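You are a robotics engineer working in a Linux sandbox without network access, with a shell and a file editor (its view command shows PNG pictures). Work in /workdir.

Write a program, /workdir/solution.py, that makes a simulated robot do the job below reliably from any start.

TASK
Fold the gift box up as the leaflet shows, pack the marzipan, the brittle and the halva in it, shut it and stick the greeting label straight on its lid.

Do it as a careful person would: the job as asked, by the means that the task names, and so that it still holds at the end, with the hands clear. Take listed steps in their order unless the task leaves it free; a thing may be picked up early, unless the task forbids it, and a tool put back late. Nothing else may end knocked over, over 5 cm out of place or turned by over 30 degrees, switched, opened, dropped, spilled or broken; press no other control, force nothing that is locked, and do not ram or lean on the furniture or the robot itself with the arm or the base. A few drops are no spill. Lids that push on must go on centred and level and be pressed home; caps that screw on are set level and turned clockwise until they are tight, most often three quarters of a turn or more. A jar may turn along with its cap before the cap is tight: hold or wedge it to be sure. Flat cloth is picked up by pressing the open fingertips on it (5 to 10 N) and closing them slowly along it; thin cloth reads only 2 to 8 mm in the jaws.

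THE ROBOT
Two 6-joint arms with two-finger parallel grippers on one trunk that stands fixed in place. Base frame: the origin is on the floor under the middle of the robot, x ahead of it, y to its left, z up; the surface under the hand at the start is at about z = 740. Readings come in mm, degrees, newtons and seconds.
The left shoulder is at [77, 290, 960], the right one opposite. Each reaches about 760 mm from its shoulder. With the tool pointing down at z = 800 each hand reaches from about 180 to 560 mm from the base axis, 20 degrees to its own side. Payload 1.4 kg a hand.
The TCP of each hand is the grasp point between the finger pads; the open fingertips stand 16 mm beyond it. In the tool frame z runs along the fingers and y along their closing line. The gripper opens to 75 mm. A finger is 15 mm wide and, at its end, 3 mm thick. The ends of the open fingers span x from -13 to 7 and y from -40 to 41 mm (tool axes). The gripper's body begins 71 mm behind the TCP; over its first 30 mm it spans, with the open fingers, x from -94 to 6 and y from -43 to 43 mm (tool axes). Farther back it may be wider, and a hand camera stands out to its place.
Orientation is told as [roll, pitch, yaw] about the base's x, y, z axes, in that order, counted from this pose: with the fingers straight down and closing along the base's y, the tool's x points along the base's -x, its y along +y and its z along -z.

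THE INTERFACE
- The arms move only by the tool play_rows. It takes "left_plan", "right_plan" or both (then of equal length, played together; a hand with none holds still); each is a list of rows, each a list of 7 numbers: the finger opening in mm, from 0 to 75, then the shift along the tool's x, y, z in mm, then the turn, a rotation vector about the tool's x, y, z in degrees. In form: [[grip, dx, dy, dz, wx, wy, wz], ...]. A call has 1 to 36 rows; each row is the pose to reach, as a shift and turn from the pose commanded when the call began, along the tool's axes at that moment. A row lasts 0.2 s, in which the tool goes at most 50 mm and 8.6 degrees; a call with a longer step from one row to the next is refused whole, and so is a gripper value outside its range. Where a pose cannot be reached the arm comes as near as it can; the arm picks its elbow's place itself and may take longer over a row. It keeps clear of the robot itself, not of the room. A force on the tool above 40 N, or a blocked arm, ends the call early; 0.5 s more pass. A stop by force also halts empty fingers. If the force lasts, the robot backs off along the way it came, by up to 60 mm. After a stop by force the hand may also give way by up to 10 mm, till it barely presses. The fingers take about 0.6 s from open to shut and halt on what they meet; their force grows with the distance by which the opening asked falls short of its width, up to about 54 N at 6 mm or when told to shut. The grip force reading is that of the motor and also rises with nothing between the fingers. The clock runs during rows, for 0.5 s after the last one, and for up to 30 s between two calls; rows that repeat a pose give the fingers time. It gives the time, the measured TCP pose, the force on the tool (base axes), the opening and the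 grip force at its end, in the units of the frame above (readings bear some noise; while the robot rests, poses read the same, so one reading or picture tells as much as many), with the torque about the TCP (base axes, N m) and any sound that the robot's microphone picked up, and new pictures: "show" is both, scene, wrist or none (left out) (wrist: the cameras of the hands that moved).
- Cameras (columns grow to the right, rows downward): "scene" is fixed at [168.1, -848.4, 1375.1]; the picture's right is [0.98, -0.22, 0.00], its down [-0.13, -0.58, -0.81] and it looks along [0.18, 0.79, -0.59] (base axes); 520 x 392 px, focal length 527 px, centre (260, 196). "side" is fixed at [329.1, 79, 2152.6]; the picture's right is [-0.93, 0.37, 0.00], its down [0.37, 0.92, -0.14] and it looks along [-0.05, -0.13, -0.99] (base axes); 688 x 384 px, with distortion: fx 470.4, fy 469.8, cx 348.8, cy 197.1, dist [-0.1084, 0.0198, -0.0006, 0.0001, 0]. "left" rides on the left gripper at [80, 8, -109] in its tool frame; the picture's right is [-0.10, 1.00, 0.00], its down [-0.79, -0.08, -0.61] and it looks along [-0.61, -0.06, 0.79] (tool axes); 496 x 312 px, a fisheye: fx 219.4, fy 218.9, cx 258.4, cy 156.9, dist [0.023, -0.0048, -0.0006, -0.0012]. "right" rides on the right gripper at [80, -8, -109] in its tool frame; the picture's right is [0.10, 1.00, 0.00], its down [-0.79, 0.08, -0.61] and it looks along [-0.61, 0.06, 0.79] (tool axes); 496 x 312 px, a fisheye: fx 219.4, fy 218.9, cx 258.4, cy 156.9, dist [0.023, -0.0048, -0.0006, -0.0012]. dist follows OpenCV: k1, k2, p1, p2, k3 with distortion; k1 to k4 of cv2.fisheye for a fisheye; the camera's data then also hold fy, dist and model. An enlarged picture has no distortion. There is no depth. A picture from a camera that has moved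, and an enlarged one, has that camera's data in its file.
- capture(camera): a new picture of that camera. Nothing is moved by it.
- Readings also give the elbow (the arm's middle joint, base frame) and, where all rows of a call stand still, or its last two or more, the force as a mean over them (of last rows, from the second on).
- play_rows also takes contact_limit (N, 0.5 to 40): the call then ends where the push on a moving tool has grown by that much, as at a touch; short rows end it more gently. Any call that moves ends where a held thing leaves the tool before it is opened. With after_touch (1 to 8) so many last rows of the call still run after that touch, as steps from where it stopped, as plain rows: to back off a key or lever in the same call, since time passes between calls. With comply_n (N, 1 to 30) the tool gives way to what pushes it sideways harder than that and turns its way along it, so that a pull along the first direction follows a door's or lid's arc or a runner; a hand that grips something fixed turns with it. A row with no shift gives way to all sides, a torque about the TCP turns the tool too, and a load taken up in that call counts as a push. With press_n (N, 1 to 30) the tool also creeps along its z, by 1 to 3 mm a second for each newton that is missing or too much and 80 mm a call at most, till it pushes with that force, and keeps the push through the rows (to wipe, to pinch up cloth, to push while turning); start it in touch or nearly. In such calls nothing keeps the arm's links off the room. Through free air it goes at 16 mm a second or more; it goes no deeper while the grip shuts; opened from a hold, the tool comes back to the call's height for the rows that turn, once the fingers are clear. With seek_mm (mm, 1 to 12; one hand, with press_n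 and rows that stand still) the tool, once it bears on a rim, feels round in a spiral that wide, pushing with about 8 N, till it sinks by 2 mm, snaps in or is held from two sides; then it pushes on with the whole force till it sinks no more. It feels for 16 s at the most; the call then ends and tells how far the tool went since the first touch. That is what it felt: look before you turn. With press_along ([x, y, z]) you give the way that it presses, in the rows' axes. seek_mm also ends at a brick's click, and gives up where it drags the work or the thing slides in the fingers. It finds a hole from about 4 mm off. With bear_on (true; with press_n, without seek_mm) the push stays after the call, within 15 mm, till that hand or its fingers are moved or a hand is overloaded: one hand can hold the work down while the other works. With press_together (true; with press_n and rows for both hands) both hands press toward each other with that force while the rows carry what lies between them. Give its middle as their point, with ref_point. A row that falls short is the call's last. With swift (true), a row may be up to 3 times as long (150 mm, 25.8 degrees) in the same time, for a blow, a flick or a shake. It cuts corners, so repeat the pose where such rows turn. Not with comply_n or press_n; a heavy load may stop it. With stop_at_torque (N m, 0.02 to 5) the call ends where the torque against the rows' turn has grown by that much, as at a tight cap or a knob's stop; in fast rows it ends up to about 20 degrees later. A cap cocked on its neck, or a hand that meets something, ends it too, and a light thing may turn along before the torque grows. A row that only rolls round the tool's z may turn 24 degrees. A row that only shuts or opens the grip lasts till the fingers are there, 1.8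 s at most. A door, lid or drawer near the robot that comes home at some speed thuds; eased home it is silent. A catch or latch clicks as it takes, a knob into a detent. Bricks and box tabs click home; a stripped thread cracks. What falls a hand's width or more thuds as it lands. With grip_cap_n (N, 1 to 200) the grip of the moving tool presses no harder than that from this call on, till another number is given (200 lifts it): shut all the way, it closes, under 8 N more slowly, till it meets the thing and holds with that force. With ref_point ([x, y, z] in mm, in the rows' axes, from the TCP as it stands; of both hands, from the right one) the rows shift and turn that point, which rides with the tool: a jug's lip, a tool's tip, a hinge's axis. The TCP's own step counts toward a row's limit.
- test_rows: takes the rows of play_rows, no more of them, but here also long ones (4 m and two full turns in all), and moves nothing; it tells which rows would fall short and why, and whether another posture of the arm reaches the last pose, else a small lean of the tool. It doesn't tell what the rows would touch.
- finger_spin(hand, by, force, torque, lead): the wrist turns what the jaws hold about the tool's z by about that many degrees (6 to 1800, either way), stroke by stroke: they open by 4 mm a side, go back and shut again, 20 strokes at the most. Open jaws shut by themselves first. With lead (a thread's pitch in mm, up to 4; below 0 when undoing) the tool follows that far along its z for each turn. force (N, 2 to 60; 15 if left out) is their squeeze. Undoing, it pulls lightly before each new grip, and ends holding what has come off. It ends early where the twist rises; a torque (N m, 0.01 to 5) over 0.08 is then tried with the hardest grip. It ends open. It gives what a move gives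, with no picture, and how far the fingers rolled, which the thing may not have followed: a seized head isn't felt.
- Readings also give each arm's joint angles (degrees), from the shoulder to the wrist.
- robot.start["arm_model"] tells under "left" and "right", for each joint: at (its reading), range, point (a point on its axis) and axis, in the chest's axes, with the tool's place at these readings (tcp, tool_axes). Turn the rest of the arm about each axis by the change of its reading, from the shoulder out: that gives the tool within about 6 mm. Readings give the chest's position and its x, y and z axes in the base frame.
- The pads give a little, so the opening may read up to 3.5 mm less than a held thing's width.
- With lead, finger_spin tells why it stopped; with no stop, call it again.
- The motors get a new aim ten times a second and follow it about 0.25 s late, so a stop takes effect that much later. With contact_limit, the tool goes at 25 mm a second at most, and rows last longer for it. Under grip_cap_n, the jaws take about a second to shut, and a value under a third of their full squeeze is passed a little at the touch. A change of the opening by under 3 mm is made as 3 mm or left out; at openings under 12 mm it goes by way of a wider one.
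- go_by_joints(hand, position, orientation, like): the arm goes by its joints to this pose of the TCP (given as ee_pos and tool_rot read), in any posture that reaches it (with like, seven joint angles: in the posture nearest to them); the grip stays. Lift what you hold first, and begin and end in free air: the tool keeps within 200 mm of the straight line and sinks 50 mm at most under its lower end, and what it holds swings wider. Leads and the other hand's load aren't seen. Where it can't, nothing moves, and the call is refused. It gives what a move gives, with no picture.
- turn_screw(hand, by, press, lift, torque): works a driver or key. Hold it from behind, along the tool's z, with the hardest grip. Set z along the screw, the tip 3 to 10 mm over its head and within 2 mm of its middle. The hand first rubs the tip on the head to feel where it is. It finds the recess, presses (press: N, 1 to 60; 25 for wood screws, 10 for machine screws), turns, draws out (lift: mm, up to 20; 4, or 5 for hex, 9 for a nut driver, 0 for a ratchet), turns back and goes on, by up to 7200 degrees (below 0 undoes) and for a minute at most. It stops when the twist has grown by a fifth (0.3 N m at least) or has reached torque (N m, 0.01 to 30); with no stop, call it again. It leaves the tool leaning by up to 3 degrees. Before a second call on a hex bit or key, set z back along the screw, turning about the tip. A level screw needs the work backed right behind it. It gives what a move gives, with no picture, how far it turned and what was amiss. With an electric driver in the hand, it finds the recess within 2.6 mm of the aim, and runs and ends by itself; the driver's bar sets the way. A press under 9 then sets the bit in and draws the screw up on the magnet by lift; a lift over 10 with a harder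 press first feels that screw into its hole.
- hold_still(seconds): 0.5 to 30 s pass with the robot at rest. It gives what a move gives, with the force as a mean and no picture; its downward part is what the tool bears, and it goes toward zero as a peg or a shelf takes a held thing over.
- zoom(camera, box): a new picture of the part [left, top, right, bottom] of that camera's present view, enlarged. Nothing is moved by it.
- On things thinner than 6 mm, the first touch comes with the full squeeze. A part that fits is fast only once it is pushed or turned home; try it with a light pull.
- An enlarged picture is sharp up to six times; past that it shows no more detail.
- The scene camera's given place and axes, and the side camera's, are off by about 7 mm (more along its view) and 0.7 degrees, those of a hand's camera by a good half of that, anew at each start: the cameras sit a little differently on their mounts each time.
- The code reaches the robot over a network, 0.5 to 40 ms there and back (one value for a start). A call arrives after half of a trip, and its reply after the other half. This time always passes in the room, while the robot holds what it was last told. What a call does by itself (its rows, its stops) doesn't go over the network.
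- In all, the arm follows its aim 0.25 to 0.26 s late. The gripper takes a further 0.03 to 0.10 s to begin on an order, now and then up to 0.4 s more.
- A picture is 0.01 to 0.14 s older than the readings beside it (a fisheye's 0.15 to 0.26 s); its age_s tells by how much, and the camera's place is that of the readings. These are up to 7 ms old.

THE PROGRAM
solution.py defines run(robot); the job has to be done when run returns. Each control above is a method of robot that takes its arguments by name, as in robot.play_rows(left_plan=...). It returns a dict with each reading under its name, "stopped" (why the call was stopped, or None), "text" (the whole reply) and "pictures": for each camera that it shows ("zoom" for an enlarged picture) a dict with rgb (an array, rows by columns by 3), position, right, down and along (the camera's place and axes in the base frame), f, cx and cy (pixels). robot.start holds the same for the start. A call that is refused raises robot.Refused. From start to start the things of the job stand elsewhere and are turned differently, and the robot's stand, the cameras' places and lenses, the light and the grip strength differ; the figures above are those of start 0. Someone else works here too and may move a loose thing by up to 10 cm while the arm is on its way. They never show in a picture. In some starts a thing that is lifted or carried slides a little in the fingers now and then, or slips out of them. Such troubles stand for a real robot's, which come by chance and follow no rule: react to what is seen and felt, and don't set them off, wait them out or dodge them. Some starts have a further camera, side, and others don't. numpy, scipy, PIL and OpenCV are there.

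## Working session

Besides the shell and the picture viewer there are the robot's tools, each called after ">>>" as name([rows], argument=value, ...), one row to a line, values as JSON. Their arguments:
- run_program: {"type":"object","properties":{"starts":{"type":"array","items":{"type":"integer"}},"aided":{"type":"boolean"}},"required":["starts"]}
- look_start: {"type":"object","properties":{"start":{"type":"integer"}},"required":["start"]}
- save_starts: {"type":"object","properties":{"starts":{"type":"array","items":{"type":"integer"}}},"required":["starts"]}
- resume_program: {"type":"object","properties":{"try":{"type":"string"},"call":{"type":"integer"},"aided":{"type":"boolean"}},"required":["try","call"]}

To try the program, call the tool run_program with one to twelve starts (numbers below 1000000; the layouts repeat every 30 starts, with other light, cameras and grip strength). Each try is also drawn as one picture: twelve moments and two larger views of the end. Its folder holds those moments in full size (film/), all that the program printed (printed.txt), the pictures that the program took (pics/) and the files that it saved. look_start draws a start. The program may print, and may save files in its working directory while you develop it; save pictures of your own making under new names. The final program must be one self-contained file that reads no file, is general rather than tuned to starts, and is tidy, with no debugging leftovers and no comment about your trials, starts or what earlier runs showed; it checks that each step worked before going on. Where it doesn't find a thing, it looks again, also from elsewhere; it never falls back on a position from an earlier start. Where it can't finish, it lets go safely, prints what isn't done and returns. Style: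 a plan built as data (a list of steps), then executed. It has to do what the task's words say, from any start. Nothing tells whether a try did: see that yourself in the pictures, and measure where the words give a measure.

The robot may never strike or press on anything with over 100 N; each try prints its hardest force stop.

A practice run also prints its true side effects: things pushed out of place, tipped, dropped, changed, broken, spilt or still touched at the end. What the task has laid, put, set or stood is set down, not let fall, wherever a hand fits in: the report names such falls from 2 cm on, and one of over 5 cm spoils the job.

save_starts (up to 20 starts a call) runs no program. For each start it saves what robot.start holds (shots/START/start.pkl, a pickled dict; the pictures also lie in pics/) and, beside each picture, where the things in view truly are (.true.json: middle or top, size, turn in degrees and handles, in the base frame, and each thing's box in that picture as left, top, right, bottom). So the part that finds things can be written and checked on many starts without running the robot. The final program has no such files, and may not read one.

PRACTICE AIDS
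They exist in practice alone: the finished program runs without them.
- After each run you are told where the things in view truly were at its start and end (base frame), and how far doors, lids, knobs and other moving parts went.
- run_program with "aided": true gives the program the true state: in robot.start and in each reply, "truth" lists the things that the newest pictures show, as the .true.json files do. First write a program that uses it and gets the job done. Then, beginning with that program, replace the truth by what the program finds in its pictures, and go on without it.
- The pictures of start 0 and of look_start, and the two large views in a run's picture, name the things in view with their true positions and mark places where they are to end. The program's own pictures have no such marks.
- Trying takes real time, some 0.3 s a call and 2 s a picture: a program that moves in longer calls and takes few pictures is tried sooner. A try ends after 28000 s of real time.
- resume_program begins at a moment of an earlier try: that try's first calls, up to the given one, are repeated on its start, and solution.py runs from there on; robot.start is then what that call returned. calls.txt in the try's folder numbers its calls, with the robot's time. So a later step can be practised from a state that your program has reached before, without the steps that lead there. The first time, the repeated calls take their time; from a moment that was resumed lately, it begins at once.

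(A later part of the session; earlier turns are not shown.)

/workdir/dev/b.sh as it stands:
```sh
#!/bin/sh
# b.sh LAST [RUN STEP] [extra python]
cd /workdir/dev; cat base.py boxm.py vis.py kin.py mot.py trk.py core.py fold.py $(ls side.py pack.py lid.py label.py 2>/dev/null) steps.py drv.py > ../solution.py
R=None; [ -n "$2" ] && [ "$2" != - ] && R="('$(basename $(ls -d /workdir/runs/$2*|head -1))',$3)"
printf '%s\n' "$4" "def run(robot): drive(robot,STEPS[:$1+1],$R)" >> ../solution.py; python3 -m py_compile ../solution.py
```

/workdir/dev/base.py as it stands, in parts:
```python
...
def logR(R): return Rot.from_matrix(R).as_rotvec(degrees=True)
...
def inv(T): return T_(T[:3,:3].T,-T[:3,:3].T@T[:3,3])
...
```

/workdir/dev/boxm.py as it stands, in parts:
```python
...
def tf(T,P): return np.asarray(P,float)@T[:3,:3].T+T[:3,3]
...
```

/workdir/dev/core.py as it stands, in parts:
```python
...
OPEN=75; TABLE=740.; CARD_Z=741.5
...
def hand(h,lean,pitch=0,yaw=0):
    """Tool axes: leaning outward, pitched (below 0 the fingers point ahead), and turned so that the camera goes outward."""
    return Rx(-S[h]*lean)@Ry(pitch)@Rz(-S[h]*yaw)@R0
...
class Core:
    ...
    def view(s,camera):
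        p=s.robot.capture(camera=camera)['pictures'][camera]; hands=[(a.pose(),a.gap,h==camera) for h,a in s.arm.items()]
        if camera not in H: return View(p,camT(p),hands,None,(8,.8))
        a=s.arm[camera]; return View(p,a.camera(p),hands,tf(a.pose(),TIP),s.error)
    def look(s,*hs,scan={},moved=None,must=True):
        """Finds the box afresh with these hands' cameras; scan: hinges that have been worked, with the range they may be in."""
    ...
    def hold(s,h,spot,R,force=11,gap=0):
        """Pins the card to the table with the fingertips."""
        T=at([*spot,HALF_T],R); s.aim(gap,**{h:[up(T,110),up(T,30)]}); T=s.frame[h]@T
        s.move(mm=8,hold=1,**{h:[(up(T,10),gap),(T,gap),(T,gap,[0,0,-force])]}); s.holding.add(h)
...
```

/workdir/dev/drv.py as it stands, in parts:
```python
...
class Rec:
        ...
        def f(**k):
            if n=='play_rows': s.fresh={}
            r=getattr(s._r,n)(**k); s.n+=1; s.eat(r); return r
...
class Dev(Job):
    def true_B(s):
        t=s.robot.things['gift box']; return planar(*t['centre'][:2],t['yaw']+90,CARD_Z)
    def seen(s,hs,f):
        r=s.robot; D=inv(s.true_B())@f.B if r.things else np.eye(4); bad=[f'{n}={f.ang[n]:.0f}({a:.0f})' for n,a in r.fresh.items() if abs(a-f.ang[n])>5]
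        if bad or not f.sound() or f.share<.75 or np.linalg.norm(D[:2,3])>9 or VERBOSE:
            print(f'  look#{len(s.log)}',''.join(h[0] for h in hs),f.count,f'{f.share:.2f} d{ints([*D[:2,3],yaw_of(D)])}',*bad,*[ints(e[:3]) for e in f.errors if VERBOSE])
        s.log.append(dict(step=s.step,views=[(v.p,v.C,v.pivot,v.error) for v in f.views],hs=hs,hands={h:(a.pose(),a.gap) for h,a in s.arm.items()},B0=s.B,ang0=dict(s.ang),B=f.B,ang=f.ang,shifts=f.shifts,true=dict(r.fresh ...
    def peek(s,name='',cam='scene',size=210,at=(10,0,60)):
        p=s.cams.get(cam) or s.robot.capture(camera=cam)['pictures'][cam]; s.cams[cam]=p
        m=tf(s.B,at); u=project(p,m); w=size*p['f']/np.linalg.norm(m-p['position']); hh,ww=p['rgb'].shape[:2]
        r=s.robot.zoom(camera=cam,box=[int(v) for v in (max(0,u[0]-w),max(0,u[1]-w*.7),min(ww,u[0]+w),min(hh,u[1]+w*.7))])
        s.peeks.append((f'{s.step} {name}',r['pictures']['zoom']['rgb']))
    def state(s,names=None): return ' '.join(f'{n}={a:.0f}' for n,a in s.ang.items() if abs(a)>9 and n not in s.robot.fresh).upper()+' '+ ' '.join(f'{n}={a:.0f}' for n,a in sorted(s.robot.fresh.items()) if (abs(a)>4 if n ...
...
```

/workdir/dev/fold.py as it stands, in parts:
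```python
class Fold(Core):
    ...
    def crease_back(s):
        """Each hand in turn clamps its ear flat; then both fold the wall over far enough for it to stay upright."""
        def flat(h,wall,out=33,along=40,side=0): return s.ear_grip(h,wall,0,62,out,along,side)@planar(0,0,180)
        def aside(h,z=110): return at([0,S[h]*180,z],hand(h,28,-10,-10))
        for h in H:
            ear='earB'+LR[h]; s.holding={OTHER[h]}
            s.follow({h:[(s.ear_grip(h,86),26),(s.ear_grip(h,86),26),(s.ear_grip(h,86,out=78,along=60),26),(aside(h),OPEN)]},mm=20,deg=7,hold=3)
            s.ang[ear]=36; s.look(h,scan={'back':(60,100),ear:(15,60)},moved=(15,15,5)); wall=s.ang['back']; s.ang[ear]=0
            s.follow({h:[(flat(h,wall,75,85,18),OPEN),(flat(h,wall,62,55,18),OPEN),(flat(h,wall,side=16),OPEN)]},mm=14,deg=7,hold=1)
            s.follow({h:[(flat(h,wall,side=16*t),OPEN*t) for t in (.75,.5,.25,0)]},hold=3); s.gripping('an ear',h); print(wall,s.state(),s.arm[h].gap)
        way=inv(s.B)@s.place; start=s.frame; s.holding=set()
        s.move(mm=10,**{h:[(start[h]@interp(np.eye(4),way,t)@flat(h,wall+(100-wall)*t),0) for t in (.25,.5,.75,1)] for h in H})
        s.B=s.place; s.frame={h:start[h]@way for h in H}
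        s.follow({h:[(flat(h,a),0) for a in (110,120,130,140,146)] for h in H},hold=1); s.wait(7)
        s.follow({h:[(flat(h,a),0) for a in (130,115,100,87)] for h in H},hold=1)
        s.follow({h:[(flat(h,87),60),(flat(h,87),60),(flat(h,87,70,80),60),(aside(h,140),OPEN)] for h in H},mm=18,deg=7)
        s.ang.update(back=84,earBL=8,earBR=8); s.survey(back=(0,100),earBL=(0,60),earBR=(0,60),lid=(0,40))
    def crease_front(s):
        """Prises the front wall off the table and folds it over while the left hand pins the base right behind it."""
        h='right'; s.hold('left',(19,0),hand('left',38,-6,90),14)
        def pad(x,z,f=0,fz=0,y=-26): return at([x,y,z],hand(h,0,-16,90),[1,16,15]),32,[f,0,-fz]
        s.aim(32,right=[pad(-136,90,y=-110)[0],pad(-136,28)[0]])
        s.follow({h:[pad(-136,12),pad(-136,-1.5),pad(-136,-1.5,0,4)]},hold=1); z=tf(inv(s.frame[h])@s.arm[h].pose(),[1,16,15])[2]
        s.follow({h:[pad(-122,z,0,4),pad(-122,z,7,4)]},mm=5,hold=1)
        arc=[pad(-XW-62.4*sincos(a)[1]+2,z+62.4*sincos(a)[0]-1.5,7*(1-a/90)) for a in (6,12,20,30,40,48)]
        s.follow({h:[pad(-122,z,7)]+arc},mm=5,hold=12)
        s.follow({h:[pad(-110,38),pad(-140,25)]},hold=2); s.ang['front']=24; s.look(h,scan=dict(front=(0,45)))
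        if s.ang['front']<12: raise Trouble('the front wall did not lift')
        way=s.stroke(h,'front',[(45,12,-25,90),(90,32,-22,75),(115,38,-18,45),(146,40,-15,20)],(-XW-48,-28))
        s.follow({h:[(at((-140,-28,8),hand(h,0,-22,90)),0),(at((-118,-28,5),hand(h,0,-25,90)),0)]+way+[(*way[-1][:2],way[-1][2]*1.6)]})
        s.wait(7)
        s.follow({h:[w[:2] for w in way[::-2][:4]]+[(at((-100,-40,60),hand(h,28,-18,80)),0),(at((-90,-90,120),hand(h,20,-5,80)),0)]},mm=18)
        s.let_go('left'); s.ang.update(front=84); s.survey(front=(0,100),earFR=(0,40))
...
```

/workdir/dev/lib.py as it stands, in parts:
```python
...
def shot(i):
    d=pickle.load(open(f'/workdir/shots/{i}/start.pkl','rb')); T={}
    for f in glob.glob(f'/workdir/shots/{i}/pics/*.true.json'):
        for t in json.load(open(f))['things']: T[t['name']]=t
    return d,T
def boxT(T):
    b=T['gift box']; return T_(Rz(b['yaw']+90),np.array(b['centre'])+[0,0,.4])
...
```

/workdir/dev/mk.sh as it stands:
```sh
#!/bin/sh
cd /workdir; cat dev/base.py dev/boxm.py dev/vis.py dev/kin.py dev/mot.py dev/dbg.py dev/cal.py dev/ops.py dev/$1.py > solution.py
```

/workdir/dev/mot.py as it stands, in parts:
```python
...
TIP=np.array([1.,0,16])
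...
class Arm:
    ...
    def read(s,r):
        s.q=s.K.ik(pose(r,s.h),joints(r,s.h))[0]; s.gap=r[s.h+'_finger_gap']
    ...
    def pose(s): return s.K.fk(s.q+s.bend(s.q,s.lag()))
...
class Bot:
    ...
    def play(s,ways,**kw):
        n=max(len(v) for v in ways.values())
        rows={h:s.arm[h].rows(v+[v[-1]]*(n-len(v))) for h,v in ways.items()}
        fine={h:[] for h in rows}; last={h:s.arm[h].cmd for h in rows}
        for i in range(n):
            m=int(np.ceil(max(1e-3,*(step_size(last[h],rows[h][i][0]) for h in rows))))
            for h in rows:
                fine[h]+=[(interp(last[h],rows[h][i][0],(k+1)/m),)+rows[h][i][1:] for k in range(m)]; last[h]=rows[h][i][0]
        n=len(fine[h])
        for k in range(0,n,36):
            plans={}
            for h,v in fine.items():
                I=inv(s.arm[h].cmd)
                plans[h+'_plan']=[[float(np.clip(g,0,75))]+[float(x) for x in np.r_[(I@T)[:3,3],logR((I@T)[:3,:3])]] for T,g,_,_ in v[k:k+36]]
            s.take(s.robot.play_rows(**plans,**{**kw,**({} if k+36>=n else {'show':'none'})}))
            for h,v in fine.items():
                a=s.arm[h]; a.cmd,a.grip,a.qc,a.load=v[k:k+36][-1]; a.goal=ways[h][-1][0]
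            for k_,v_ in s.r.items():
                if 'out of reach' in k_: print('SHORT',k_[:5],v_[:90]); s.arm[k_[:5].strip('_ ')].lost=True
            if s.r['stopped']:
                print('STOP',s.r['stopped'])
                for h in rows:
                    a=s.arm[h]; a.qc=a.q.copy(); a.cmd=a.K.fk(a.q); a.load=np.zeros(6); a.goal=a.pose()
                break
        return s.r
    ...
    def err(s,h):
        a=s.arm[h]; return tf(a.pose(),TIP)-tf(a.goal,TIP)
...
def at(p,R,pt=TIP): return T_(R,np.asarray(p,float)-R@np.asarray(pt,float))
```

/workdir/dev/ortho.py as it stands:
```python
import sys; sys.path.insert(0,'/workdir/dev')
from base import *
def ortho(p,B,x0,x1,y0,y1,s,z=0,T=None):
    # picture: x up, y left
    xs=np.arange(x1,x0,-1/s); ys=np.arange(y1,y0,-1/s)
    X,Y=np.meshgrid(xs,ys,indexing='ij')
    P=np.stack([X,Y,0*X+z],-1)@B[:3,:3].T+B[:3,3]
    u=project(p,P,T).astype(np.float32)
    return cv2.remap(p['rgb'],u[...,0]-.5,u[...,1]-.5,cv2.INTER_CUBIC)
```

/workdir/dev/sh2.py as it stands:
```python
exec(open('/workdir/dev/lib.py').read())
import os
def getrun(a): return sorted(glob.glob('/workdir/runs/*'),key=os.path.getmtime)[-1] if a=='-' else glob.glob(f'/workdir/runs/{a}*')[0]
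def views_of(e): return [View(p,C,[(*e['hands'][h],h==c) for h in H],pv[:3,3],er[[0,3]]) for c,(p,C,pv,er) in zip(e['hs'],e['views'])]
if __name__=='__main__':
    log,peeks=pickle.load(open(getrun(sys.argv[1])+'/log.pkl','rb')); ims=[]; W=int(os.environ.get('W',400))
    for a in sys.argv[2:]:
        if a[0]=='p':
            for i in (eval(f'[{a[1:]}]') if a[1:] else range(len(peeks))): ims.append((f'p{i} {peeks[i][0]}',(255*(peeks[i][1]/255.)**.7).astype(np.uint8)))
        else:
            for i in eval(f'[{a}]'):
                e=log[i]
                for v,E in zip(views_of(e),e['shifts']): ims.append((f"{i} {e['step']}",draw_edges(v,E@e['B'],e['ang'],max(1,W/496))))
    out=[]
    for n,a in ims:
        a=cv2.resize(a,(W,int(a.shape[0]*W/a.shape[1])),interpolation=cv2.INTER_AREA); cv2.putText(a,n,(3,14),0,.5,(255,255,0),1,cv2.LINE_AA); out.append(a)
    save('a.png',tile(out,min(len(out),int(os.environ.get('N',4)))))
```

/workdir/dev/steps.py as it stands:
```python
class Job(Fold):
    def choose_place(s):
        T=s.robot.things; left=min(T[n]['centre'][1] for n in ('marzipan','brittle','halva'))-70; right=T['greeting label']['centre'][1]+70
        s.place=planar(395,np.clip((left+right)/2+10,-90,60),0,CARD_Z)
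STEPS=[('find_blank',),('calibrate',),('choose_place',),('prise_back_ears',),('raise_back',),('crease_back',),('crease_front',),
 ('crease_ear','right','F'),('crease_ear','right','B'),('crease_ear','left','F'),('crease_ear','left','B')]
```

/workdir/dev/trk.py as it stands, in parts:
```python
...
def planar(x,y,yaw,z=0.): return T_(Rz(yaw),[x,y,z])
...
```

View /workdir/v/a.png

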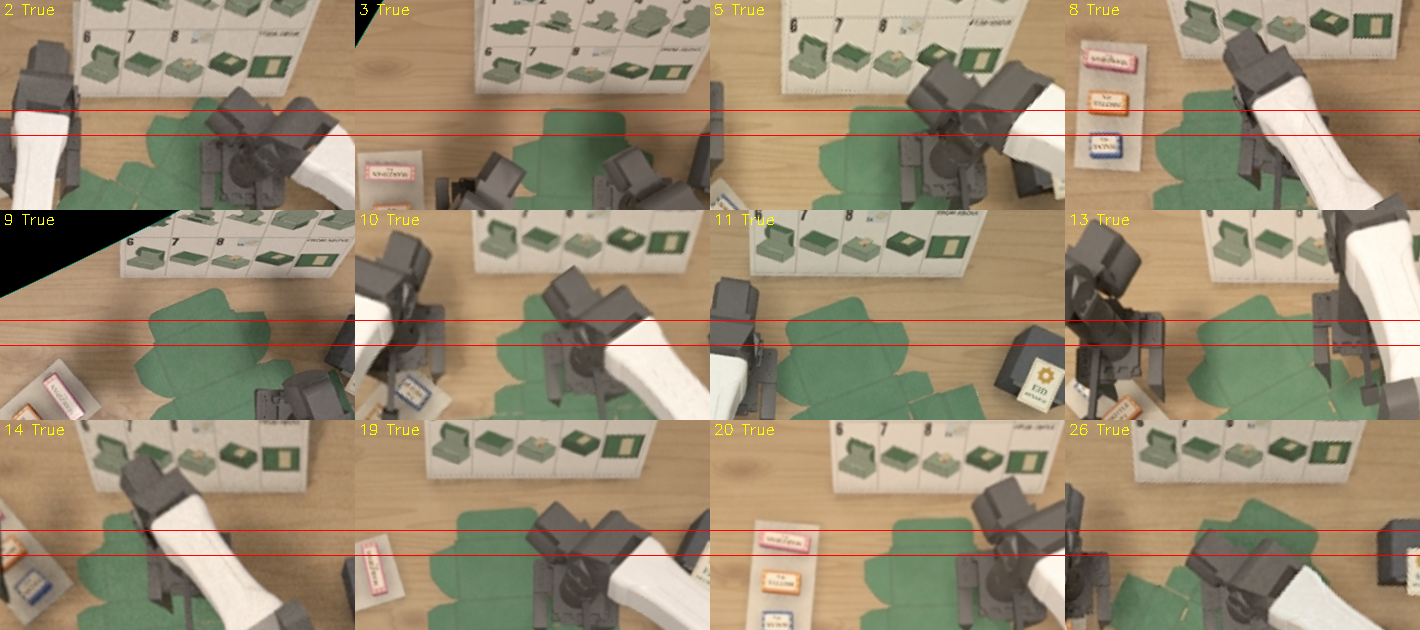

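```bash
cd /workdir; python3 - <<'E'
t=open('dev/fold.py').read()
t=t.replace("s.hold('left',(19,0),hand('left',38,-6,90),14)","s.hold('left',(19,12),hand('left',41,-6,90),14)")
t=t.replace("def pad(x,z,f=0,fz=0,y=-26): return at([x,y,z],hand(h,0,-16,90),[1,16,15]),32,[f,0,-fz]","def pad(x,z,f=0,fz=0,y=-48): return at([x,y,z],hand(h,0,-15,90),[1,16,15]),32,[f,.35*f,-fz]")
t=t.replace("[(45,12,-25,90),(90,32,-22,75)","[(45,20,-28,90),(90,32,-22,75)")
t=t.replace("(at((-140,-28,8),hand(h,0,-22,90)),0),(at((-118,-28,5),hand(h,0,-25,90)),0)","(at((-140,-36,9),hand(h,8,-24,90)),0),(at((-118,-32,6),hand(h,12,-28,90)),0)")
t=t.replace("; print(wall,s.state(),s.arm[h].gap)","")
open('dev/fold.py','w').write(t)
t=open('dev/steps.py').read(); open('dev/steps.py','w').write(t.replace("planar(395","planar(415"))
t=open('dev/drv.py').read(); open('dev/drv.py','w').write(t.replace("B=f.B,ang=f.ang,","B=f.B,ang=dict(f.ang),"))
t=open('dev/mot.py').read(); open('dev/mot.py','w').write(t.replace("print('SHORT',k_[:5],v_[:90])","print('SHORT',k_[:5],v_[:90],s.arm[k_[:5].strip('_ ')].goal[:3,3])"))
E
dev/b.sh 8 036 2 "STEPS[3]=('redo',)
def redo(s): s.place[0,3]=415; s.prise_back_ears()
Dev.redo=redo"
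```

```text
(no output)
```

>>> resume_program(try="036_start7", call=23, aided=true)

```text
start 7: the program ran to its end; ended at 88 s after 27 calls; force stops 0; side effects: eid box left back ear is still touched; picture: runs/044_start7/film.png
truly, at the start (base frame, mm): gift box middle [317.0, -31.0, 741.0], turned -97.0 degrees; marzipan middle [570.0, 432.0, 757.0], turned 165.0 degrees; gift box inside top [321.0, -31.0, 743.0], turned -97.0 degrees; brittle middle [555.0, 351.0, 756.0], turned 169.0 degrees; halva middle [539.0, 271.0, 757.0], turned 173.0 degrees; greeting label middle [469.0, -362.0, 815.0], turned -106.0 degrees; gift box front wall middle [225.0, -19.0, 741.0], turned to 0.0 degrees (shut 90.0, open 0.0); gift box right front ear middle [211.0, -140.0, 741.0], turned to -0.0 degrees (shut 90.0, open 0.0); gift box right outer wall middle [301.0, -160.0, 741.0], turned to 0.0 degrees (shut 90.0, open 0.0); gift box right wall top middle [296.0, -194.0, 741.0], turned to 0.0 degrees (shut 90.0, open 0.0); gift box back wall middle [410.0, -43.0, 741.0], turned to -0.0 degrees (shut 90.0, open 0.0); gift box right back ear middle [393.0, -164.0, 741.0], turned to 0.0 degrees (shut 90.0, open 0.0); gift box left front ear middle [242.0, 102.0, 741.0], turned to -0.0 degrees (shut 90.0, open 0.0); gift box right inner wall middle [292.0, -228.0, 741.0], turned to 0.0 degrees (shut 90.0, open 0.0); gift box left outer wall middle [334.0, 98.0, 741.0], turned to 0.0 degrees (shut 90.0, open 0.0); gift box left wall top middle [339.0, 133.0, 741.0], turned to 0.0 degrees (shut 90.0, open 0.0)
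truly, at the end (base frame, mm): gift box middle [395.0, -33.0, 742.0], turned -92.0 degrees; marzipan middle [570.0, 432.0, 757.0], turned 165.0 degrees; gift box inside top [399.0, -33.0, 744.0], turned -92.0 degrees; brittle middle [555.0, 351.0, 756.0], turned 169.0 degrees; halva middle [539.0, 271.0, 757.0], turned 173.0 degrees; greeting label middle [469.0, -362.0, 815.0], turned -106.0 degrees; gift box left back ear middle [461.0, 87.0, 772.0], turned to 3.4 degrees (shut 90.0, open 0.0); gift box right back ear middle [441.0, -153.0, 774.0], turned to 31.6 degrees (shut 90.0, open 0.0); gift box right lid wing middle [464.0, -146.0, 866.0], turned to -1.0 degrees (shut 90.0, open 0.0); gift box left lid wing middle [471.0, 75.0, 865.0], turned to 0.0 degrees (shut 90.0, open 0.0); gift box left outer wall middle [399.0, 97.0, 742.0], turned to 0.3 degrees (shut 90.0, open 0.0); gift box right outer wall middle [390.0, -163.0, 743.0], turned to 0.1 degrees (shut 90.0, open 0.0); gift box left wall top middle [400.0, 132.0, 742.0], turned to -0.0 degrees (shut 90.0, open 0.0); gift box right wall top middle [389.0, -198.0, 743.0], turned to 0.0 degrees (shut 90.0, open 0.0); gift box left inner wall middle [402.0, 166.0, 742.0], turned to -0.0 degrees (shut 90.0, open 0.0); gift box right inner wall middle [388.0, -232.0, 743.0], turned to -0.0 degrees (shut 90.0, open 0.0)
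truly, parts that move: gift box front wall turns from 90 (shut) to 0 (open) degrees: 0 at the start, 0 to 0 on the way, 0 at the end; gift box right front ear turns from 90 (shut) to 0 (open) degrees: -0 at the start, -0 to -0 on the way, -0 at the end; gift box right outer wall turns from 90 (shut) to 0 (open) degrees: 0 at the start, 0 to 0.2 on the way, 0.1 at the end; gift box right wall top turns from 90 (shut) to 0 (open) degrees: 0 at the start, 0 to 0 on the way, 0 at the end; gift box back wall turns from 90 (shut) to 0 (open) degrees: -0 at the start, -0 to 86.7 on the way, 86.7 at the end; gift box right back ear turns from 90 (shut) to 0 (open) degrees: 0 at the start, -0.1 to 59.2 on the way, 31.6 at the end; gift box left front ear turns from 90 (shut) to 0 (open) degrees: -0 at the start, -0 to -0 on the way, -0 at the end; gift box right inner wall turns from 90 (shut) to 0 (open) degrees: 0 at the start, 0 to 0 on the way, -0 at the end
  look#1 lr 506 0.97 d11,-2,-1
  look#2 lr 542 0.97 d10,-2,-1
3 redo @ 35 318,-33,-7,0  earBL=15 earBR=18
4 raise_back @ 41 407,-40,2,0 BACK=86 earBL=54 earBR=59
  look#4 r 407 0.97 d9,-3,-1
TROUBLE 5crease_back an ear is not in the jaws
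```

```bash
cd /workdir; ls runs/044_start7/film; python3 - <<'E'
import cv2,numpy as np
a=cv2.imread('runs/044_start7/film.png')[600:]; cv2.imwrite('v/b.png',a)
E
W=420 N=3 python3 dev/sh2.py - 3,4 p
```

```text
00_0s.png
01_8s.png
02_14s.png
03_28s.png
04_36s.png
05_45s.png
06_50s.png
07_56s.png
08_64s.png
09_77s.png
10_86s.png
11_88s.png
```

View /workdir/v/a.png

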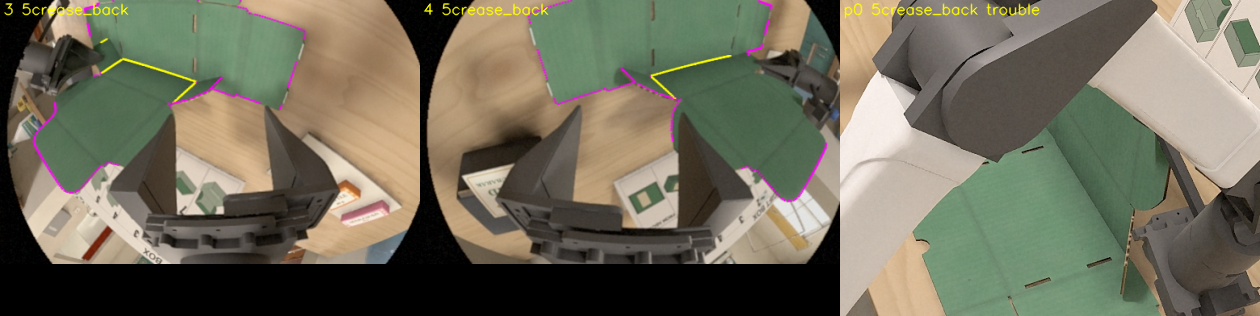

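View /workdir/v/b.png

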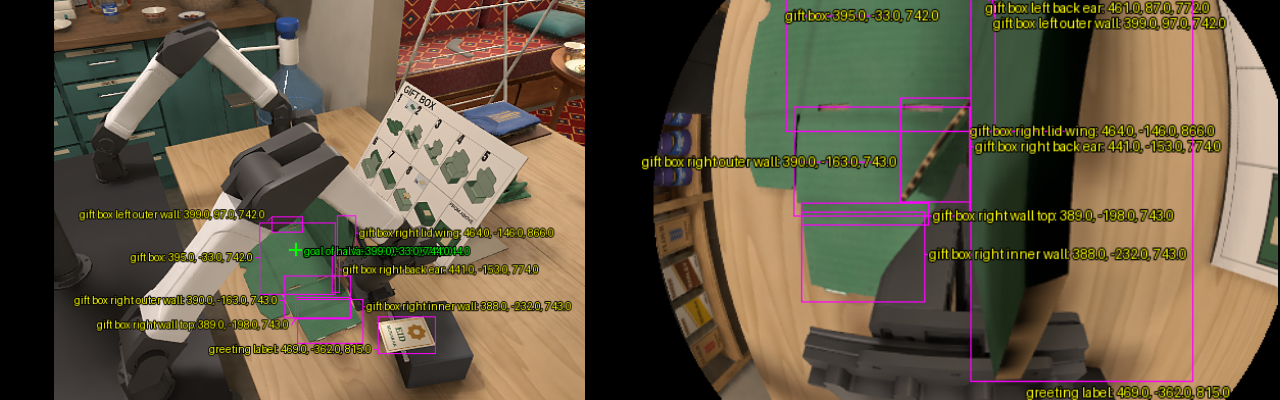

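```bash
cd /workdir; python3 - <<'E'
t=open('dev/fold.py').read()
t=t.replace("(flat(h,wall,62,55,18),OPEN),(flat(h,wall,side=16),OPEN)]","(flat(h,wall,62,45,18),OPEN),(flat(h,wall,32,26,16),OPEN)]")
t=t.replace("[(flat(h,wall,side=16*t),OPEN*t) for t in (.75,.5,.25,0)]},hold=3)","[(flat(h,wall,32,26,16*t),max(10,OPEN*t)) for t in (.7,.4,.1,0,0)]+[(flat(h,wall),10),(flat(h,wall),0)]},mm=8,hold=3)")
t=t.replace("140,146)] for h in H}","138,144)] for h in H}")
open('dev/fold.py','w').write(t)
E
dev/b.sh 8 044 4
```

```text
(no output)
```

>>> resume_program(try="044_start7", call=41, aided=true)

```text
start 7: the program ran to its end; ended at 92 s after 9 calls; force stops 0; side effects: eid box left back ear is still touched; picture: runs/045_start7/film.png
truly, at the start (base frame, mm): gift box middle [317.0, -31.0, 741.0], turned -97.0 degrees; marzipan middle [570.0, 432.0, 757.0], turned 165.0 degrees; gift box inside top [321.0, -31.0, 743.0], turned -97.0 degrees; brittle middle [555.0, 351.0, 756.0], turned 169.0 degrees; halva middle [539.0, 271.0, 757.0], turned 173.0 degrees; greeting label middle [469.0, -362.0, 815.0], turned -106.0 degrees; gift box front wall middle [225.0, -19.0, 741.0], turned to 0.0 degrees (shut 90.0, open 0.0); gift box right front ear middle [211.0, -140.0, 741.0], turned to -0.0 degrees (shut 90.0, open 0.0); gift box right outer wall middle [301.0, -160.0, 741.0], turned to 0.0 degrees (shut 90.0, open 0.0); gift box right wall top middle [296.0, -194.0, 741.0], turned to 0.0 degrees (shut 90.0, open 0.0); gift box back wall middle [410.0, -43.0, 741.0], turned to -0.0 degrees (shut 90.0, open 0.0); gift box right back ear middle [393.0, -164.0, 741.0], turned to 0.0 degrees (shut 90.0, open 0.0); gift box left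 front ear middle [242.0, 102.0, 741.0], turned to -0.0 degrees (shut 90.0, open 0.0); gift box right inner wall middle [292.0, -228.0, 741.0], turned to 0.0 degrees (shut 90.0, open 0.0); gift box left outer wall middle [334.0, 98.0, 741.0], turned to 0.0 degrees (shut 90.0, open 0.0); gift box left wall top middle [339.0, 133.0, 741.0], turned to 0.0 degrees (shut 90.0, open 0.0)
truly, at the end (base frame, mm): gift box middle [394.0, -33.0, 743.0], turned -92.0 degrees; marzipan middle [570.0, 432.0, 757.0], turned 165.0 degrees; gift box inside top [398.0, -33.0, 745.0], turned -92.0 degrees; brittle middle [555.0, 351.0, 756.0], turned 169.0 degrees; halva middle [539.0, 271.0, 757.0], turned 173.0 degrees; greeting label middle [469.0, -362.0, 815.0], turned -106.0 degrees; gift box left back ear middle [460.0, 88.0, 774.0], turned to 2.9 degrees (shut 90.0, open 0.0); gift box right back ear middle [440.0, -153.0, 776.0], turned to 31.6 degrees (shut 90.0, open 0.0); gift box right lid wing middle [464.0, -145.0, 868.0], turned to -1.1 degrees (shut 90.0, open 0.0); gift box left lid wing middle [471.0, 76.0, 867.0], turned to 0.0 degrees (shut 90.0, open 0.0); gift box left outer wall middle [398.0, 97.0, 743.0], turned to 0.3 degrees (shut 90.0, open 0.0); gift box left wall top middle [399.0, 132.0, 743.0], turned to -0.0 degrees (shut 90.0, open 0.0); gift box left inner wall middle [400.0, 166.0, 743.0], turned to -0.0 degrees (shut 90.0, open 0.0); gift box right outer wall middle [390.0, -163.0, 744.0], turned to 0.1 degrees (shut 90.0, open 0.0); gift box right wall top middle [389.0, -198.0, 744.0], turned to 0.0 degrees (shut 90.0, open 0.0); gift box right inner wall middle [388.0, -232.0, 744.0], turned to 0.0 degrees (shut 90.0, open 0.0)
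truly, parts that move: gift box front wall turns from 90 (shut) to 0 (open) degrees: 0 at the start, 0 to 0 on the way, 0 at the end; gift box right front ear turns from 90 (shut) to 0 (open) degrees: -0 at the start, -0 to -0 on the way, -0 at the end; gift box right outer wall turns from 90 (shut) to 0 (open) degrees: 0 at the start, 0 to 0.1 on the way, 0.1 at the end; gift box right wall top turns from 90 (shut) to 0 (open) degrees: 0 at the start, 0 to 0 on the way, 0 at the end; gift box back wall turns from 90 (shut) to 0 (open) degrees: -0 at the start, -0 to 86.7 on the way, 86.7 at the end; gift box right back ear turns from 90 (shut) to 0 (open) degrees: 0 at the start, -0.1 to 59.2 on the way, 31.6 at the end; gift box left front ear turns from 90 (shut) to 0 (open) degrees: -0 at the start, -0 to -0 on the way, -0 at the end; gift box right inner wall turns from 90 (shut) to 0 (open) degrees: 0 at the start, 0 to 0 on the way, 0 at the end
TROUBLE 5crease_back an ear is not in the jaws
```

```bash
cd /workdir; cp dev/fold.py /tmp/fold.bak; python3 - <<'E'
t=open('dev/fold.py').read()
t=t.replace("(flat(h,wall,32,26,16),OPEN)]},mm=14,deg=7,hold=1)","(flat(h,wall,32,26,16),OPEN)]},mm=14,deg=7,hold=3); s.look(h,must=False,moved=(.1,.1,.1)) if 0 else s.peeks.append((h,s.view(h).p['rgb'])); s.peek(); print(h,s.bot.err(h),tf(inv(s.true_B())@s.arm[h].pose(),TIP),logR(s.arm[h].pose()[:3,:3]@s.arm[h].goal[:3,:3].T),s.arm[h].q,s.arm[h].gap)")
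open('dev/fold.py','w').write(t)
E
dev/b.sh 8 044 4; cp /tmp/fold.bak dev/fold.py
```

```text
(no output)
```

>>> resume_program(try="044_start7", call=41, aided=true)

```text
start 7: the program ran to its end; ended at 92 s after 13 calls; force stops 0; side effects: eid box left back ear is still touched; picture: runs/046_start7/film.png
truly, at the start (base frame, mm): gift box middle [317.0, -31.0, 741.0], turned -97.0 degrees; marzipan middle [570.0, 432.0, 757.0], turned 165.0 degrees; gift box inside top [321.0, -31.0, 743.0], turned -97.0 degrees; brittle middle [555.0, 351.0, 756.0], turned 169.0 degrees; halva middle [539.0, 271.0, 757.0], turned 173.0 degrees; greeting label middle [469.0, -362.0, 815.0], turned -106.0 degrees; gift box front wall middle [225.0, -19.0, 741.0], turned to 0.0 degrees (shut 90.0, open 0.0); gift box right front ear middle [211.0, -140.0, 741.0], turned to -0.0 degrees (shut 90.0, open 0.0); gift box right outer wall middle [301.0, -160.0, 741.0], turned to 0.0 degrees (shut 90.0, open 0.0); gift box right wall top middle [296.0, -194.0, 741.0], turned to 0.0 degrees (shut 90.0, open 0.0); gift box back wall middle [410.0, -43.0, 741.0], turned to -0.0 degrees (shut 90.0, open 0.0); gift box right back ear middle [393.0, -164.0, 741.0], turned to 0.0 degrees (shut 90.0, open 0.0); gift box left front ear middle [242.0, 102.0, 741.0], turned to -0.0 degrees (shut 90.0, open 0.0); gift box right inner wall middle [292.0, -228.0, 741.0], turned to 0.0 degrees (shut 90.0, open 0.0); gift box left outer wall middle [334.0, 98.0, 741.0], turned to 0.0 degrees (shut 90.0, open 0.0); gift box left wall top middle [339.0, 133.0, 741.0], turned to 0.0 degrees (shut 90.0, open 0.0)
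truly, at the end (base frame, mm): gift box middle [394.0, -32.0, 747.0], turned -92.0 degrees; marzipan middle [570.0, 432.0, 757.0], turned 165.0 degrees; gift box inside top [397.0, -32.0, 749.0], turned -92.0 degrees; brittle middle [555.0, 351.0, 756.0], turned 169.0 degrees; halva middle [539.0, 271.0, 757.0], turned 173.0 degrees; greeting label middle [469.0, -362.0, 815.0], turned -106.0 degrees; gift box left back ear middle [461.0, 88.0, 781.0], turned to 3.8 degrees (shut 90.0, open 0.0); gift box right back ear middle [438.0, -152.0, 783.0], turned to 31.4 degrees (shut 90.0, open 0.0); gift box right lid wing middle [463.0, -145.0, 875.0], turned to -1.3 degrees (shut 90.0, open 0.0); gift box left outer wall middle [399.0, 98.0, 747.0], turned to 0.1 degrees (shut 90.0, open 0.0); gift box left wall top middle [401.0, 133.0, 747.0], turned to -0.0 degrees (shut 90.0, open 0.0); gift box left lid wing middle [472.0, 76.0, 875.0], turned to 0.0 degrees (shut 90.0, open 0.0); gift box right outer wall middle [388.0, -161.0, 748.0], turned to 0.6 degrees (shut 90.0, open 0.0); gift box left inner wall middle [402.0, 167.0, 747.0], turned to -0.0 degrees (shut 90.0, open 0.0); gift box right wall top middle [387.0, -196.0, 748.0], turned to 0.0 degrees (shut 90.0, open 0.0); gift box right inner wall middle [385.0, -231.0, 748.0], turned to -0.0 degrees (shut 90.0, open 0.0)
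truly, parts that move: gift box front wall turns from 90 (shut) to 0 (open) degrees: 0 at the start, 0 to 0 on the way, 0 at the end; gift box right front ear turns from 90 (shut) to 0 (open) degrees: -0 at the start, -0 to -0 on the way, -0 at the end; gift box right outer wall turns from 90 (shut) to 0 (open) degrees: 0 at the start, 0 to 0.7 on the way, 0.6 at the end; gift box right wall top turns from 90 (shut) to 0 (open) degrees: 0 at the start, 0 to 0 on the way, 0 at the end; gift box back wall turns from 90 (shut) to 0 (open) degrees: -0 at the start, -0 to 86.7 on the way, 86.7 at the end; gift box right back ear turns from 90 (shut) to 0 (open) degrees: 0 at the start, 0 to 58.8 on the way, 31.4 at the end; gift box left front ear turns from 90 (shut) to 0 (open) degrees: -0 at the start, -0 to -0 on the way, -0 at the end; gift box right inner wall turns from 90 (shut) to 0 (open) degrees: 0 at the start, 0 to 0 on the way, -0 at the end
left [ 0.6 -0.5  0.8] [ 58.1 118.8  28.3] [-0.2 -0.  -0.2] [ 11.7  47.8  94.3  37.9  60.8 105.6] 75.1
right [  5.5 -28.   16.4] [  60.1 -157.5   52.6] [-4.5  1.3 -4.4] [ -0.4  39.3 100.5  44.4  65.3  95. ] 74.2
TROUBLE 5crease_back an ear is not in the jaws
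```

```bash
cd /workdir; W=480 N=3 python3 dev/sh2.py - p0,2,3
```

```text
(no output)
```

View /workdir/v/a.png

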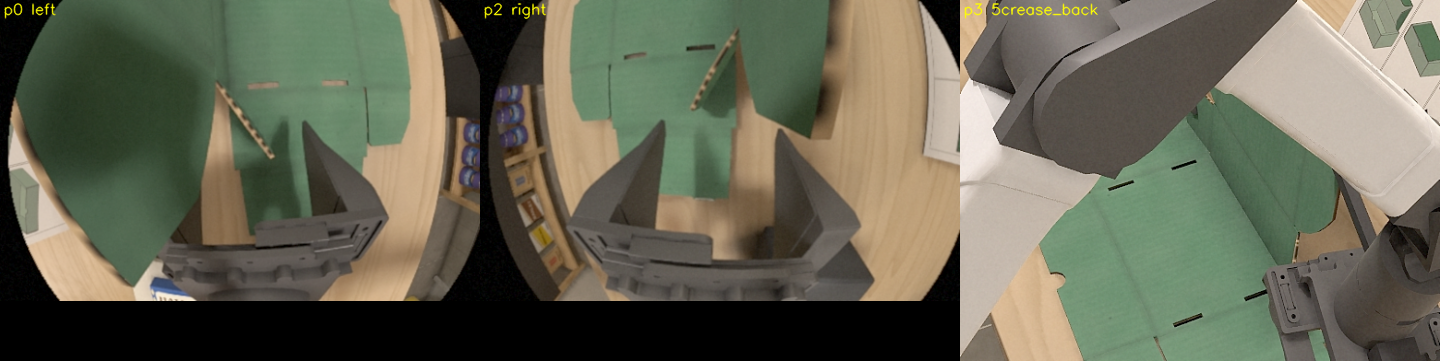

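```bash
cd /workdir; cat > /tmp/t3.py <<'E'
exec(open('/workdir/dev/lib.py').read())
def rect(c,yaw,a,b): return tf(planar(c[0],c[1],yaw),[(x,y,0) for x in np.linspace(-a/2,a/2,25) for y in np.linspace(-b/2,b/2,25)])
for i in range(30):
    d,T=shot(i)
    try: L=T['greeting label']; sw=[T[n] for n in ('marzipan','brittle','halva')]
    except KeyError as e: print(i,'missing',e); continue
    if i==0: print(L,sw[0])
    Fd=rect(tf(planar(*L['centre'][:2],L['yaw']+90),[40,0,0]),L['yaw']+90,120,118); Fd=np.vstack([Fd,rect(L['centre'],L['yaw']+90,85,60)])
    Sw=np.vstack([rect(t['centre'],t['yaw'],*sorted(t['size'][:2])) for t in sw])
    c=np.mean([t['centre'] for t in sw],0); ax=np.array(sw[0]['centre'])-sw[2]['centre']; Bd=rect(c,np.degrees(np.arctan2(ax[1],ax[0])),250,130)
    def lim(P,f,x0,x1,dflt): P=P[(P[:,0]>x0)&(P[:,0]<x1)]; return f(P[:,1]) if len(P) else dflt
    r=lim(Fd,np.max,330,545,-600); l=lim(Sw,np.min,330,545,700); b=lim(Bd,np.min,330,480,700)
    print(i,int(T['gift box']['centre'][1]),'feeder',round(r),'sweets',round(l),'board',round(b),'range',round(r+285),round(min(l-275,b-240)))
E
python3 /tmp/t3.py
```

```text
{'name': 'greeting label', 'centre': [409.0, -408.0, 815.0], 'size': [60.0, 85.0, 0.0], 'yaw': -119.0, 'tilt': 0, 'foot_top_z': [814.0, 816.0], 'box': [23, 145, 46, 180]} {'name': 'marzipan', 'centre': [240.0, 225.0, 757.0], 'size': [100.0, 32.0, 18.0], 'yaw': -91.0, 'tilt': 0, 'foot_top_z': [748.0, 766.0], 'box': [281, 3, 356, 36]}
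0 -128 feeder -347 sweets 208 board 165 range -62 -75
1 -35 feeder -362 sweets 279 board 260 range -77 4
2 2 feeder -329 sweets 223 board 199 range -44 -52
3 -115 feeder -330 sweets 234 board 190 range -45 -50
4 -82 feeder -327 sweets 170 board 119 range -42 -121
5 -21 feeder -265 sweets 266 board 251 range 20 -9
6 100 feeder -223 sweets 400 board 360 range 62 120
7 -31 feeder -300 sweets 240 board 239 range -15 -35
8 -9 feeder -376 sweets 208 board 168 range -91 -72
9 -152 feeder -313 sweets 151 board 126 range -28 -124
10 -105 feeder -378 sweets 176 board 135 range -93 -105
11 -7 feeder -239 sweets 345 board 302 range 46 62
12 -98 feeder -437 sweets 207 board 210 range -152 -68
13 -137 feeder -415 sweets 172 board 116 range -130 -124
14 16 feeder -350 sweets 222 board 182 range -65 -58
15 -141 feeder -355 sweets 157 board 136 range -70 -118
16 -109 feeder -351 sweets 170 board 177 range -66 -105
17 89 feeder -231 sweets 246 board 229 range 54 -29
18 -86 feeder -343 sweets 286 board 246 range -58 6
19 31 feeder -282 sweets 241 board 233 range 3 -34
20 -120 feeder -405 sweets 165 board 123 range -120 -117
21 16 feeder -277 sweets 311 board 266 range 8 26
22 -159 feeder -422 sweets 155 board 151 range -137 -120
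23 -157 feeder -413 sweets 183 board 175 range -128 -92
24 -42 feeder -333 sweets 206 board 188 range -48 -69
25 -28 feeder -251 sweets 249 board 275 range 34 -26
26 24 feeder -292 sweets 327 board 287 range -7 47
27 -24 feeder -308 sweets 186 board 183 range -23 -89
28 10 feeder -199 sweets 324 board 283 range 86 43
29 -21 feeder -383 sweets 313 board 700 range -98 38
```

```bash
cd /workdir; cat > dev/lay.py <<'E'
exec(open('/workdir/dev/lib.py').read())
def rect(c,yaw,a,b): return tf(planar(c[0],c[1],yaw),[(x,y,0) for x in np.linspace(-a/2,a/2,15) for y in np.linspace(-b/2,b/2,15)])
def obst(i):
    d,T=shot(i); L=T['greeting label']; sw=[T[n] for n in ('marzipan','brittle','halva')]
    Fd=rect(tf(planar(*L['centre'][:2],L['yaw']+90),[40,0,0]),L['yaw']+90,120,118); Fd=np.vstack([Fd,rect(L['centre'],L['yaw']+90,85,60)])
    Sw=np.vstack([rect(t['centre'],t['yaw'],*t['size'][:2]) for t in sw])
    c=np.mean([t['centre'] for t in sw],0); ax=np.array(sw[0]['centre'])-sw[2]['centre']; Bd=rect(c,np.degrees(np.arctan2(ax[1],ax[0])),250,130)
    return Fd,Sw,Bd,T
def gap(P,x0,x1,u):
    dx=np.maximum(x0-P[:,0],P[:,0]-x1); dy=np.abs(P[:,1])-u
    return np.where((dx>0)&(dy>0),np.hypot(dx,dy),np.maximum(dx,dy)).min()
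E
cat > /tmp/t3.py <<'E'
exec(open('/workdir/dev/lay.py').read())
for i in range(30):
    Fd,Sw,Bd,T=obst(i); out=[]
    def cl(B):
        I=inv(B); return min(gap(tf(I,Fd),-63,105,275),gap(tf(I,Sw),-63,63,260),gap(tf(I,Bd),-63,63,243))
    for xs,yw in (((400,),0),((380,400,420),10),((350,365,380,400,420),20)):
        out.append(max((round(min(20,cl(planar(x,y,a)))),-abs(a),x,y,a) for x in xs for y in range(-150,111,10) for a in range(-yw,yw+1,5)))
    b=T['gift box']; print(i,[round(v) for v in (*b['centre'][:2],b['yaw']+90)],round(cl(boxT(T))),[(o[0],*o[2:]) for o in out])
E
python3 /tmp/t3.py
```

```text
0 [288, -128, -7] 0 [(-6, 400, -70, 0), (-5, 420, -70, 0), (12, 350, -100, -20)]
1 [379, -35, -3] 48 [(20, 400, 0, 0), (20, 420, -10, 0), (20, 420, -10, 0)]
2 [274, 2, -28] -7 [(4, 400, -50, 0), (5, 380, -40, 10), (20, 350, 0, 10)]
3 [235, -115, -3] 7 [(-3, 400, -50, 0), (-1, 420, -60, 10), (5, 400, -60, 20)]
4 [397, -82, -30] 2 [(-22, 400, -100, 0), (20, 380, -150, -10), (20, 350, -150, -5)]
5 [242, -21, -2] 7 [(0, 400, 10, 0), (15, 420, 40, -10), (20, 420, 60, -15)]
6 [304, 100, 32] 65 [(20, 400, 90, 0), (20, 420, 90, 0), (20, 420, 90, 0)]
7 [317, -31, -7] 48 [(9, 400, -10, 0), (20, 380, 110, 0), (20, 380, 110, 0)]
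8 [258, -9, 4] 87 [(11, 400, -90, 0), (15, 380, -90, 5), (20, 350, -50, 10)]
9 [295, -152, 23] -69 [(-35, 400, -70, 0), (-21, 420, -50, -10), (8, 350, -130, -20)]
10 [279, -105, 3] 19 [(-7, 400, -110, 0), (6, 420, -80, -10), (20, 420, -60, -20)]
11 [276, -7, 21] -16 [(9, 400, 50, 0), (13, 420, 50, -10), (20, 420, 40, 20)]
12 [462, -98, -29] 13 [(20, 400, -50, 0), (20, 420, -70, 0), (20, 420, -70, 0)]
13 [299, -137, 28] 12 [(4, 400, -130, 0), (20, 420, -120, -5), (20, 420, -120, -5)]
14 [282, 16, 6] 32 [(5, 400, -70, 0), (19, 380, -60, 10), (20, 350, -50, 5)]
15 [315, -141, 4] -38 [(-17, 400, -90, 0), (-6, 420, -80, -10), (16, 350, -130, -20)]
16 [360, -109, -8] 3 [(5, 400, -70, 0), (12, 380, -70, -5), (20, 365, -80, -10)]
17 [317, 89, -8] -7 [(-11, 400, 20, 0), (14, 380, 50, 10), (20, 350, 50, 5)]
18 [345, -86, 18] -6 [(20, 400, -20, 0), (20, 420, -20, 0), (20, 420, -20, 0)]
19 [258, 31, 4] 63 [(-3, 400, -10, 0), (-2, 400, -10, 5), (20, 350, 40, 15)]
20 [268, -120, 2] 11 [(3, 400, -130, 0), (11, 380, -130, 10), (20, 350, -140, 15)]
21 [409, 16, 4] 5 [(20, 400, 0, 0), (20, 400, 0, 0), (20, 400, 0, 0)]
22 [341, -159, 19] 4 [(20, 400, -110, 0), (20, 420, -120, 0), (20, 420, -120, 0)]
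23 [450, -157, -11] -7 [(20, 400, -90, 0), (20, 420, -100, 0), (20, 420, -100, 0)]
24 [348, -42, -16] -8 [(5, 400, -60, 0), (13, 420, -60, 10), (20, 350, -90, -10)]
25 [353, -28, -8] 14 [(13, 400, 20, 0), (20, 380, 20, 0), (20, 380, 20, 0)]
26 [288, 24, -26] 17 [(20, 400, 20, 0), (20, 420, 20, 0), (20, 420, 20, 0)]
27 [310, -24, 10] 52 [(1, 400, -40, 0), (20, 380, -30, 5), (20, 350, -20, 0)]
28 [329, 10, 4] -18 [(-14, 400, 50, 0), (16, 380, 80, 10), (20, 350, 80, 5)]
29 [428, -21, 17] 90 [(20, 400, 110, 0), (20, 420, 10, 0), (20, 420, 10, 0)]
```

```bash
cd /workdir; cat > /tmp/t3.py <<'E'
exec(open('/workdir/dev/lay.py').read())
for i in range(30):
    Fd,Sw,Bd,T=obst(i); out=[]
    def cA(I): return min(gap(tf(I,Fd),-63,63,232),gap(tf(I,Fd),-100,150,210),gap(tf(I,Sw),-40,45,260),gap(tf(I,Bd),-60,60,232))
    def cB(I): return min(cA(I),gap(tf(I,Bd),-12,12,240),max(min(gap(tf(I,Fd),xp-10,xp+25,275),gap(tf(I,Fd),xp,xp+94,255)) for xp in (-50,0)))
    for cl,xs,yw in ((cA,(400,),0),(cA,(385,400,420),10),(cB,(385,400,420),10),(cB,(370,385,400,420),20)):
        out.append(max((round(min(25,cl(inv(planar(x,y,a))))),-abs(a),x,y,a) for x in xs for y in range(-140,101,10) for a in range(-yw,yw+1,5)))
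    b=T['gift box']; I=inv(boxT(T)); print(i,[round(v) for v in (*b['centre'][:2],b['yaw']+90)],round(gap(tf(I,Fd),60,185,207)),round(gap(tf(I,Fd),-63,63,232)),[(o[0],*o[2:]) for o in out])
E
python3 /tmp/t3.py
```

```text
0 [288, -128, -7] -6 54 [(24, 400, -90, 0), (25, 420, -90, 0), (14, 400, -90, -10), (23, 400, -90, -20)]
1 [379, -35, -3] 110 95 [(25, 400, 0, 0), (25, 420, -10, 0), (25, 420, -10, 0), (25, 420, -10, 0)]
2 [274, 2, -28] 66 134 [(25, 400, -60, 0), (25, 420, -60, 0), (25, 420, -60, 10), (25, 420, -60, 10)]
3 [235, -115, -3] 0 56 [(18, 400, -70, 0), (22, 420, -80, -10), (10, 420, -70, 10), (25, 420, -70, 20)]
4 [397, -82, -30] 16 138 [(-3, 400, -120, 0), (5, 420, -110, 0), (5, 420, -110, 0), (23, 370, -130, -20)]
5 [242, -21, -2] 39 62 [(23, 400, -10, 0), (25, 420, 10, 0), (25, 420, 20, -5), (25, 420, 20, -5)]
6 [304, 100, 32] 182 104 [(25, 400, 100, 0), (25, 420, 100, 0), (25, 420, 90, 0), (25, 420, 90, 0)]
7 [317, -31, -7] 42 100 [(25, 400, -20, 0), (25, 420, -20, 0), (25, 420, -20, 0), (25, 420, -20, 0)]
8 [258, -9, 4] 173 177 [(25, 400, -90, 0), (25, 420, -90, 0), (25, 400, -100, 0), (25, 400, -100, 0)]
9 [295, -152, 23] -2 -26 [(-16, 400, -90, 0), (-1, 420, -80, -10), (-2, 400, -90, -10), (14, 420, -60, -20)]
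10 [279, -105, 3] 79 82 [(24, 400, -130, 0), (25, 385, -130, 0), (25, 420, -100, -10), (25, 420, -100, -10)]
11 [276, -7, 21] 61 27 [(25, 400, 40, 0), (25, 420, 40, 0), (25, 420, 40, -5), (25, 420, 40, -5)]
12 [462, -98, -29] 57 158 [(25, 400, -50, 0), (25, 420, -60, 0), (25, 420, -60, 0), (25, 420, -60, 0)]
13 [299, -137, 28] 131 55 [(20, 400, -140, 0), (25, 420, -130, 0), (25, 420, -120, -5), (25, 420, -120, -5)]
14 [282, 16, 6] 175 160 [(25, 400, -80, 0), (25, 420, -80, 0), (25, 385, -80, -5), (25, 385, -80, -5)]
15 [315, -141, 4] 14 5 [(13, 400, -110, 0), (15, 420, -100, -10), (8, 420, -90, -10), (25, 420, -90, -20)]
16 [360, -109, -8] 17 57 [(25, 400, -80, 0), (25, 420, -90, 0), (25, 385, -80, 0), (25, 385, -80, 0)]
17 [317, 89, -8] 95 154 [(13, 400, 0, 0), (25, 385, 10, 5), (25, 385, 30, 10), (25, 370, 10, 0)]
18 [345, -86, 18] 85 37 [(25, 400, -10, 0), (25, 420, -10, 0), (25, 420, -10, 0), (25, 420, -10, 0)]
19 [258, 31, 4] 117 115 [(21, 400, -20, 0), (23, 420, -20, 5), (17, 385, -20, -10), (25, 420, -20, -20)]
20 [268, -120, 2] 96 108 [(25, 400, -140, 0), (25, 420, -140, 0), (25, 400, -140, 0), (25, 400, -140, 0)]
21 [409, 16, 4] 73 82 [(25, 400, 0, 0), (25, 420, 0, 0), (25, 420, 0, 0), (25, 420, 0, 0)]
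22 [341, -159, 19] 90 47 [(25, 400, -110, 0), (25, 420, -110, 0), (25, 420, -110, 0), (25, 420, -110, 0)]
23 [450, -157, -11] 12 38 [(25, 400, -80, 0), (25, 420, -90, 0), (25, 420, -90, 0), (25, 420, -90, 0)]
24 [348, -42, -16] 57 128 [(25, 400, -70, 0), (25, 420, -70, 0), (25, 420, -70, 0), (25, 420, -70, 0)]
25 [353, -28, -8] 9 64 [(25, 400, 20, 0), (25, 420, 10, 0), (25, 420, 10, 0), (25, 420, 10, 0)]
26 [288, 24, -26] 65 178 [(25, 400, 30, 0), (25, 420, 30, 0), (25, 420, 20, 0), (25, 420, 20, 0)]
27 [310, -24, 10] 112 98 [(25, 400, -70, 0), (25, 400, -70, 0), (25, 385, -50, 0), (25, 385, -50, 0)]
28 [329, 10, 4] 14 33 [(19, 400, 30, 0), (25, 385, 60, 10), (25, 385, 60, 10), (25, 370, 60, 5)]
29 [428, -21, 17] 164 137 [(25, 400, 100, 0), (25, 420, 20, 0), (25, 420, 20, 0), (25, 420, 20, 0)]
```

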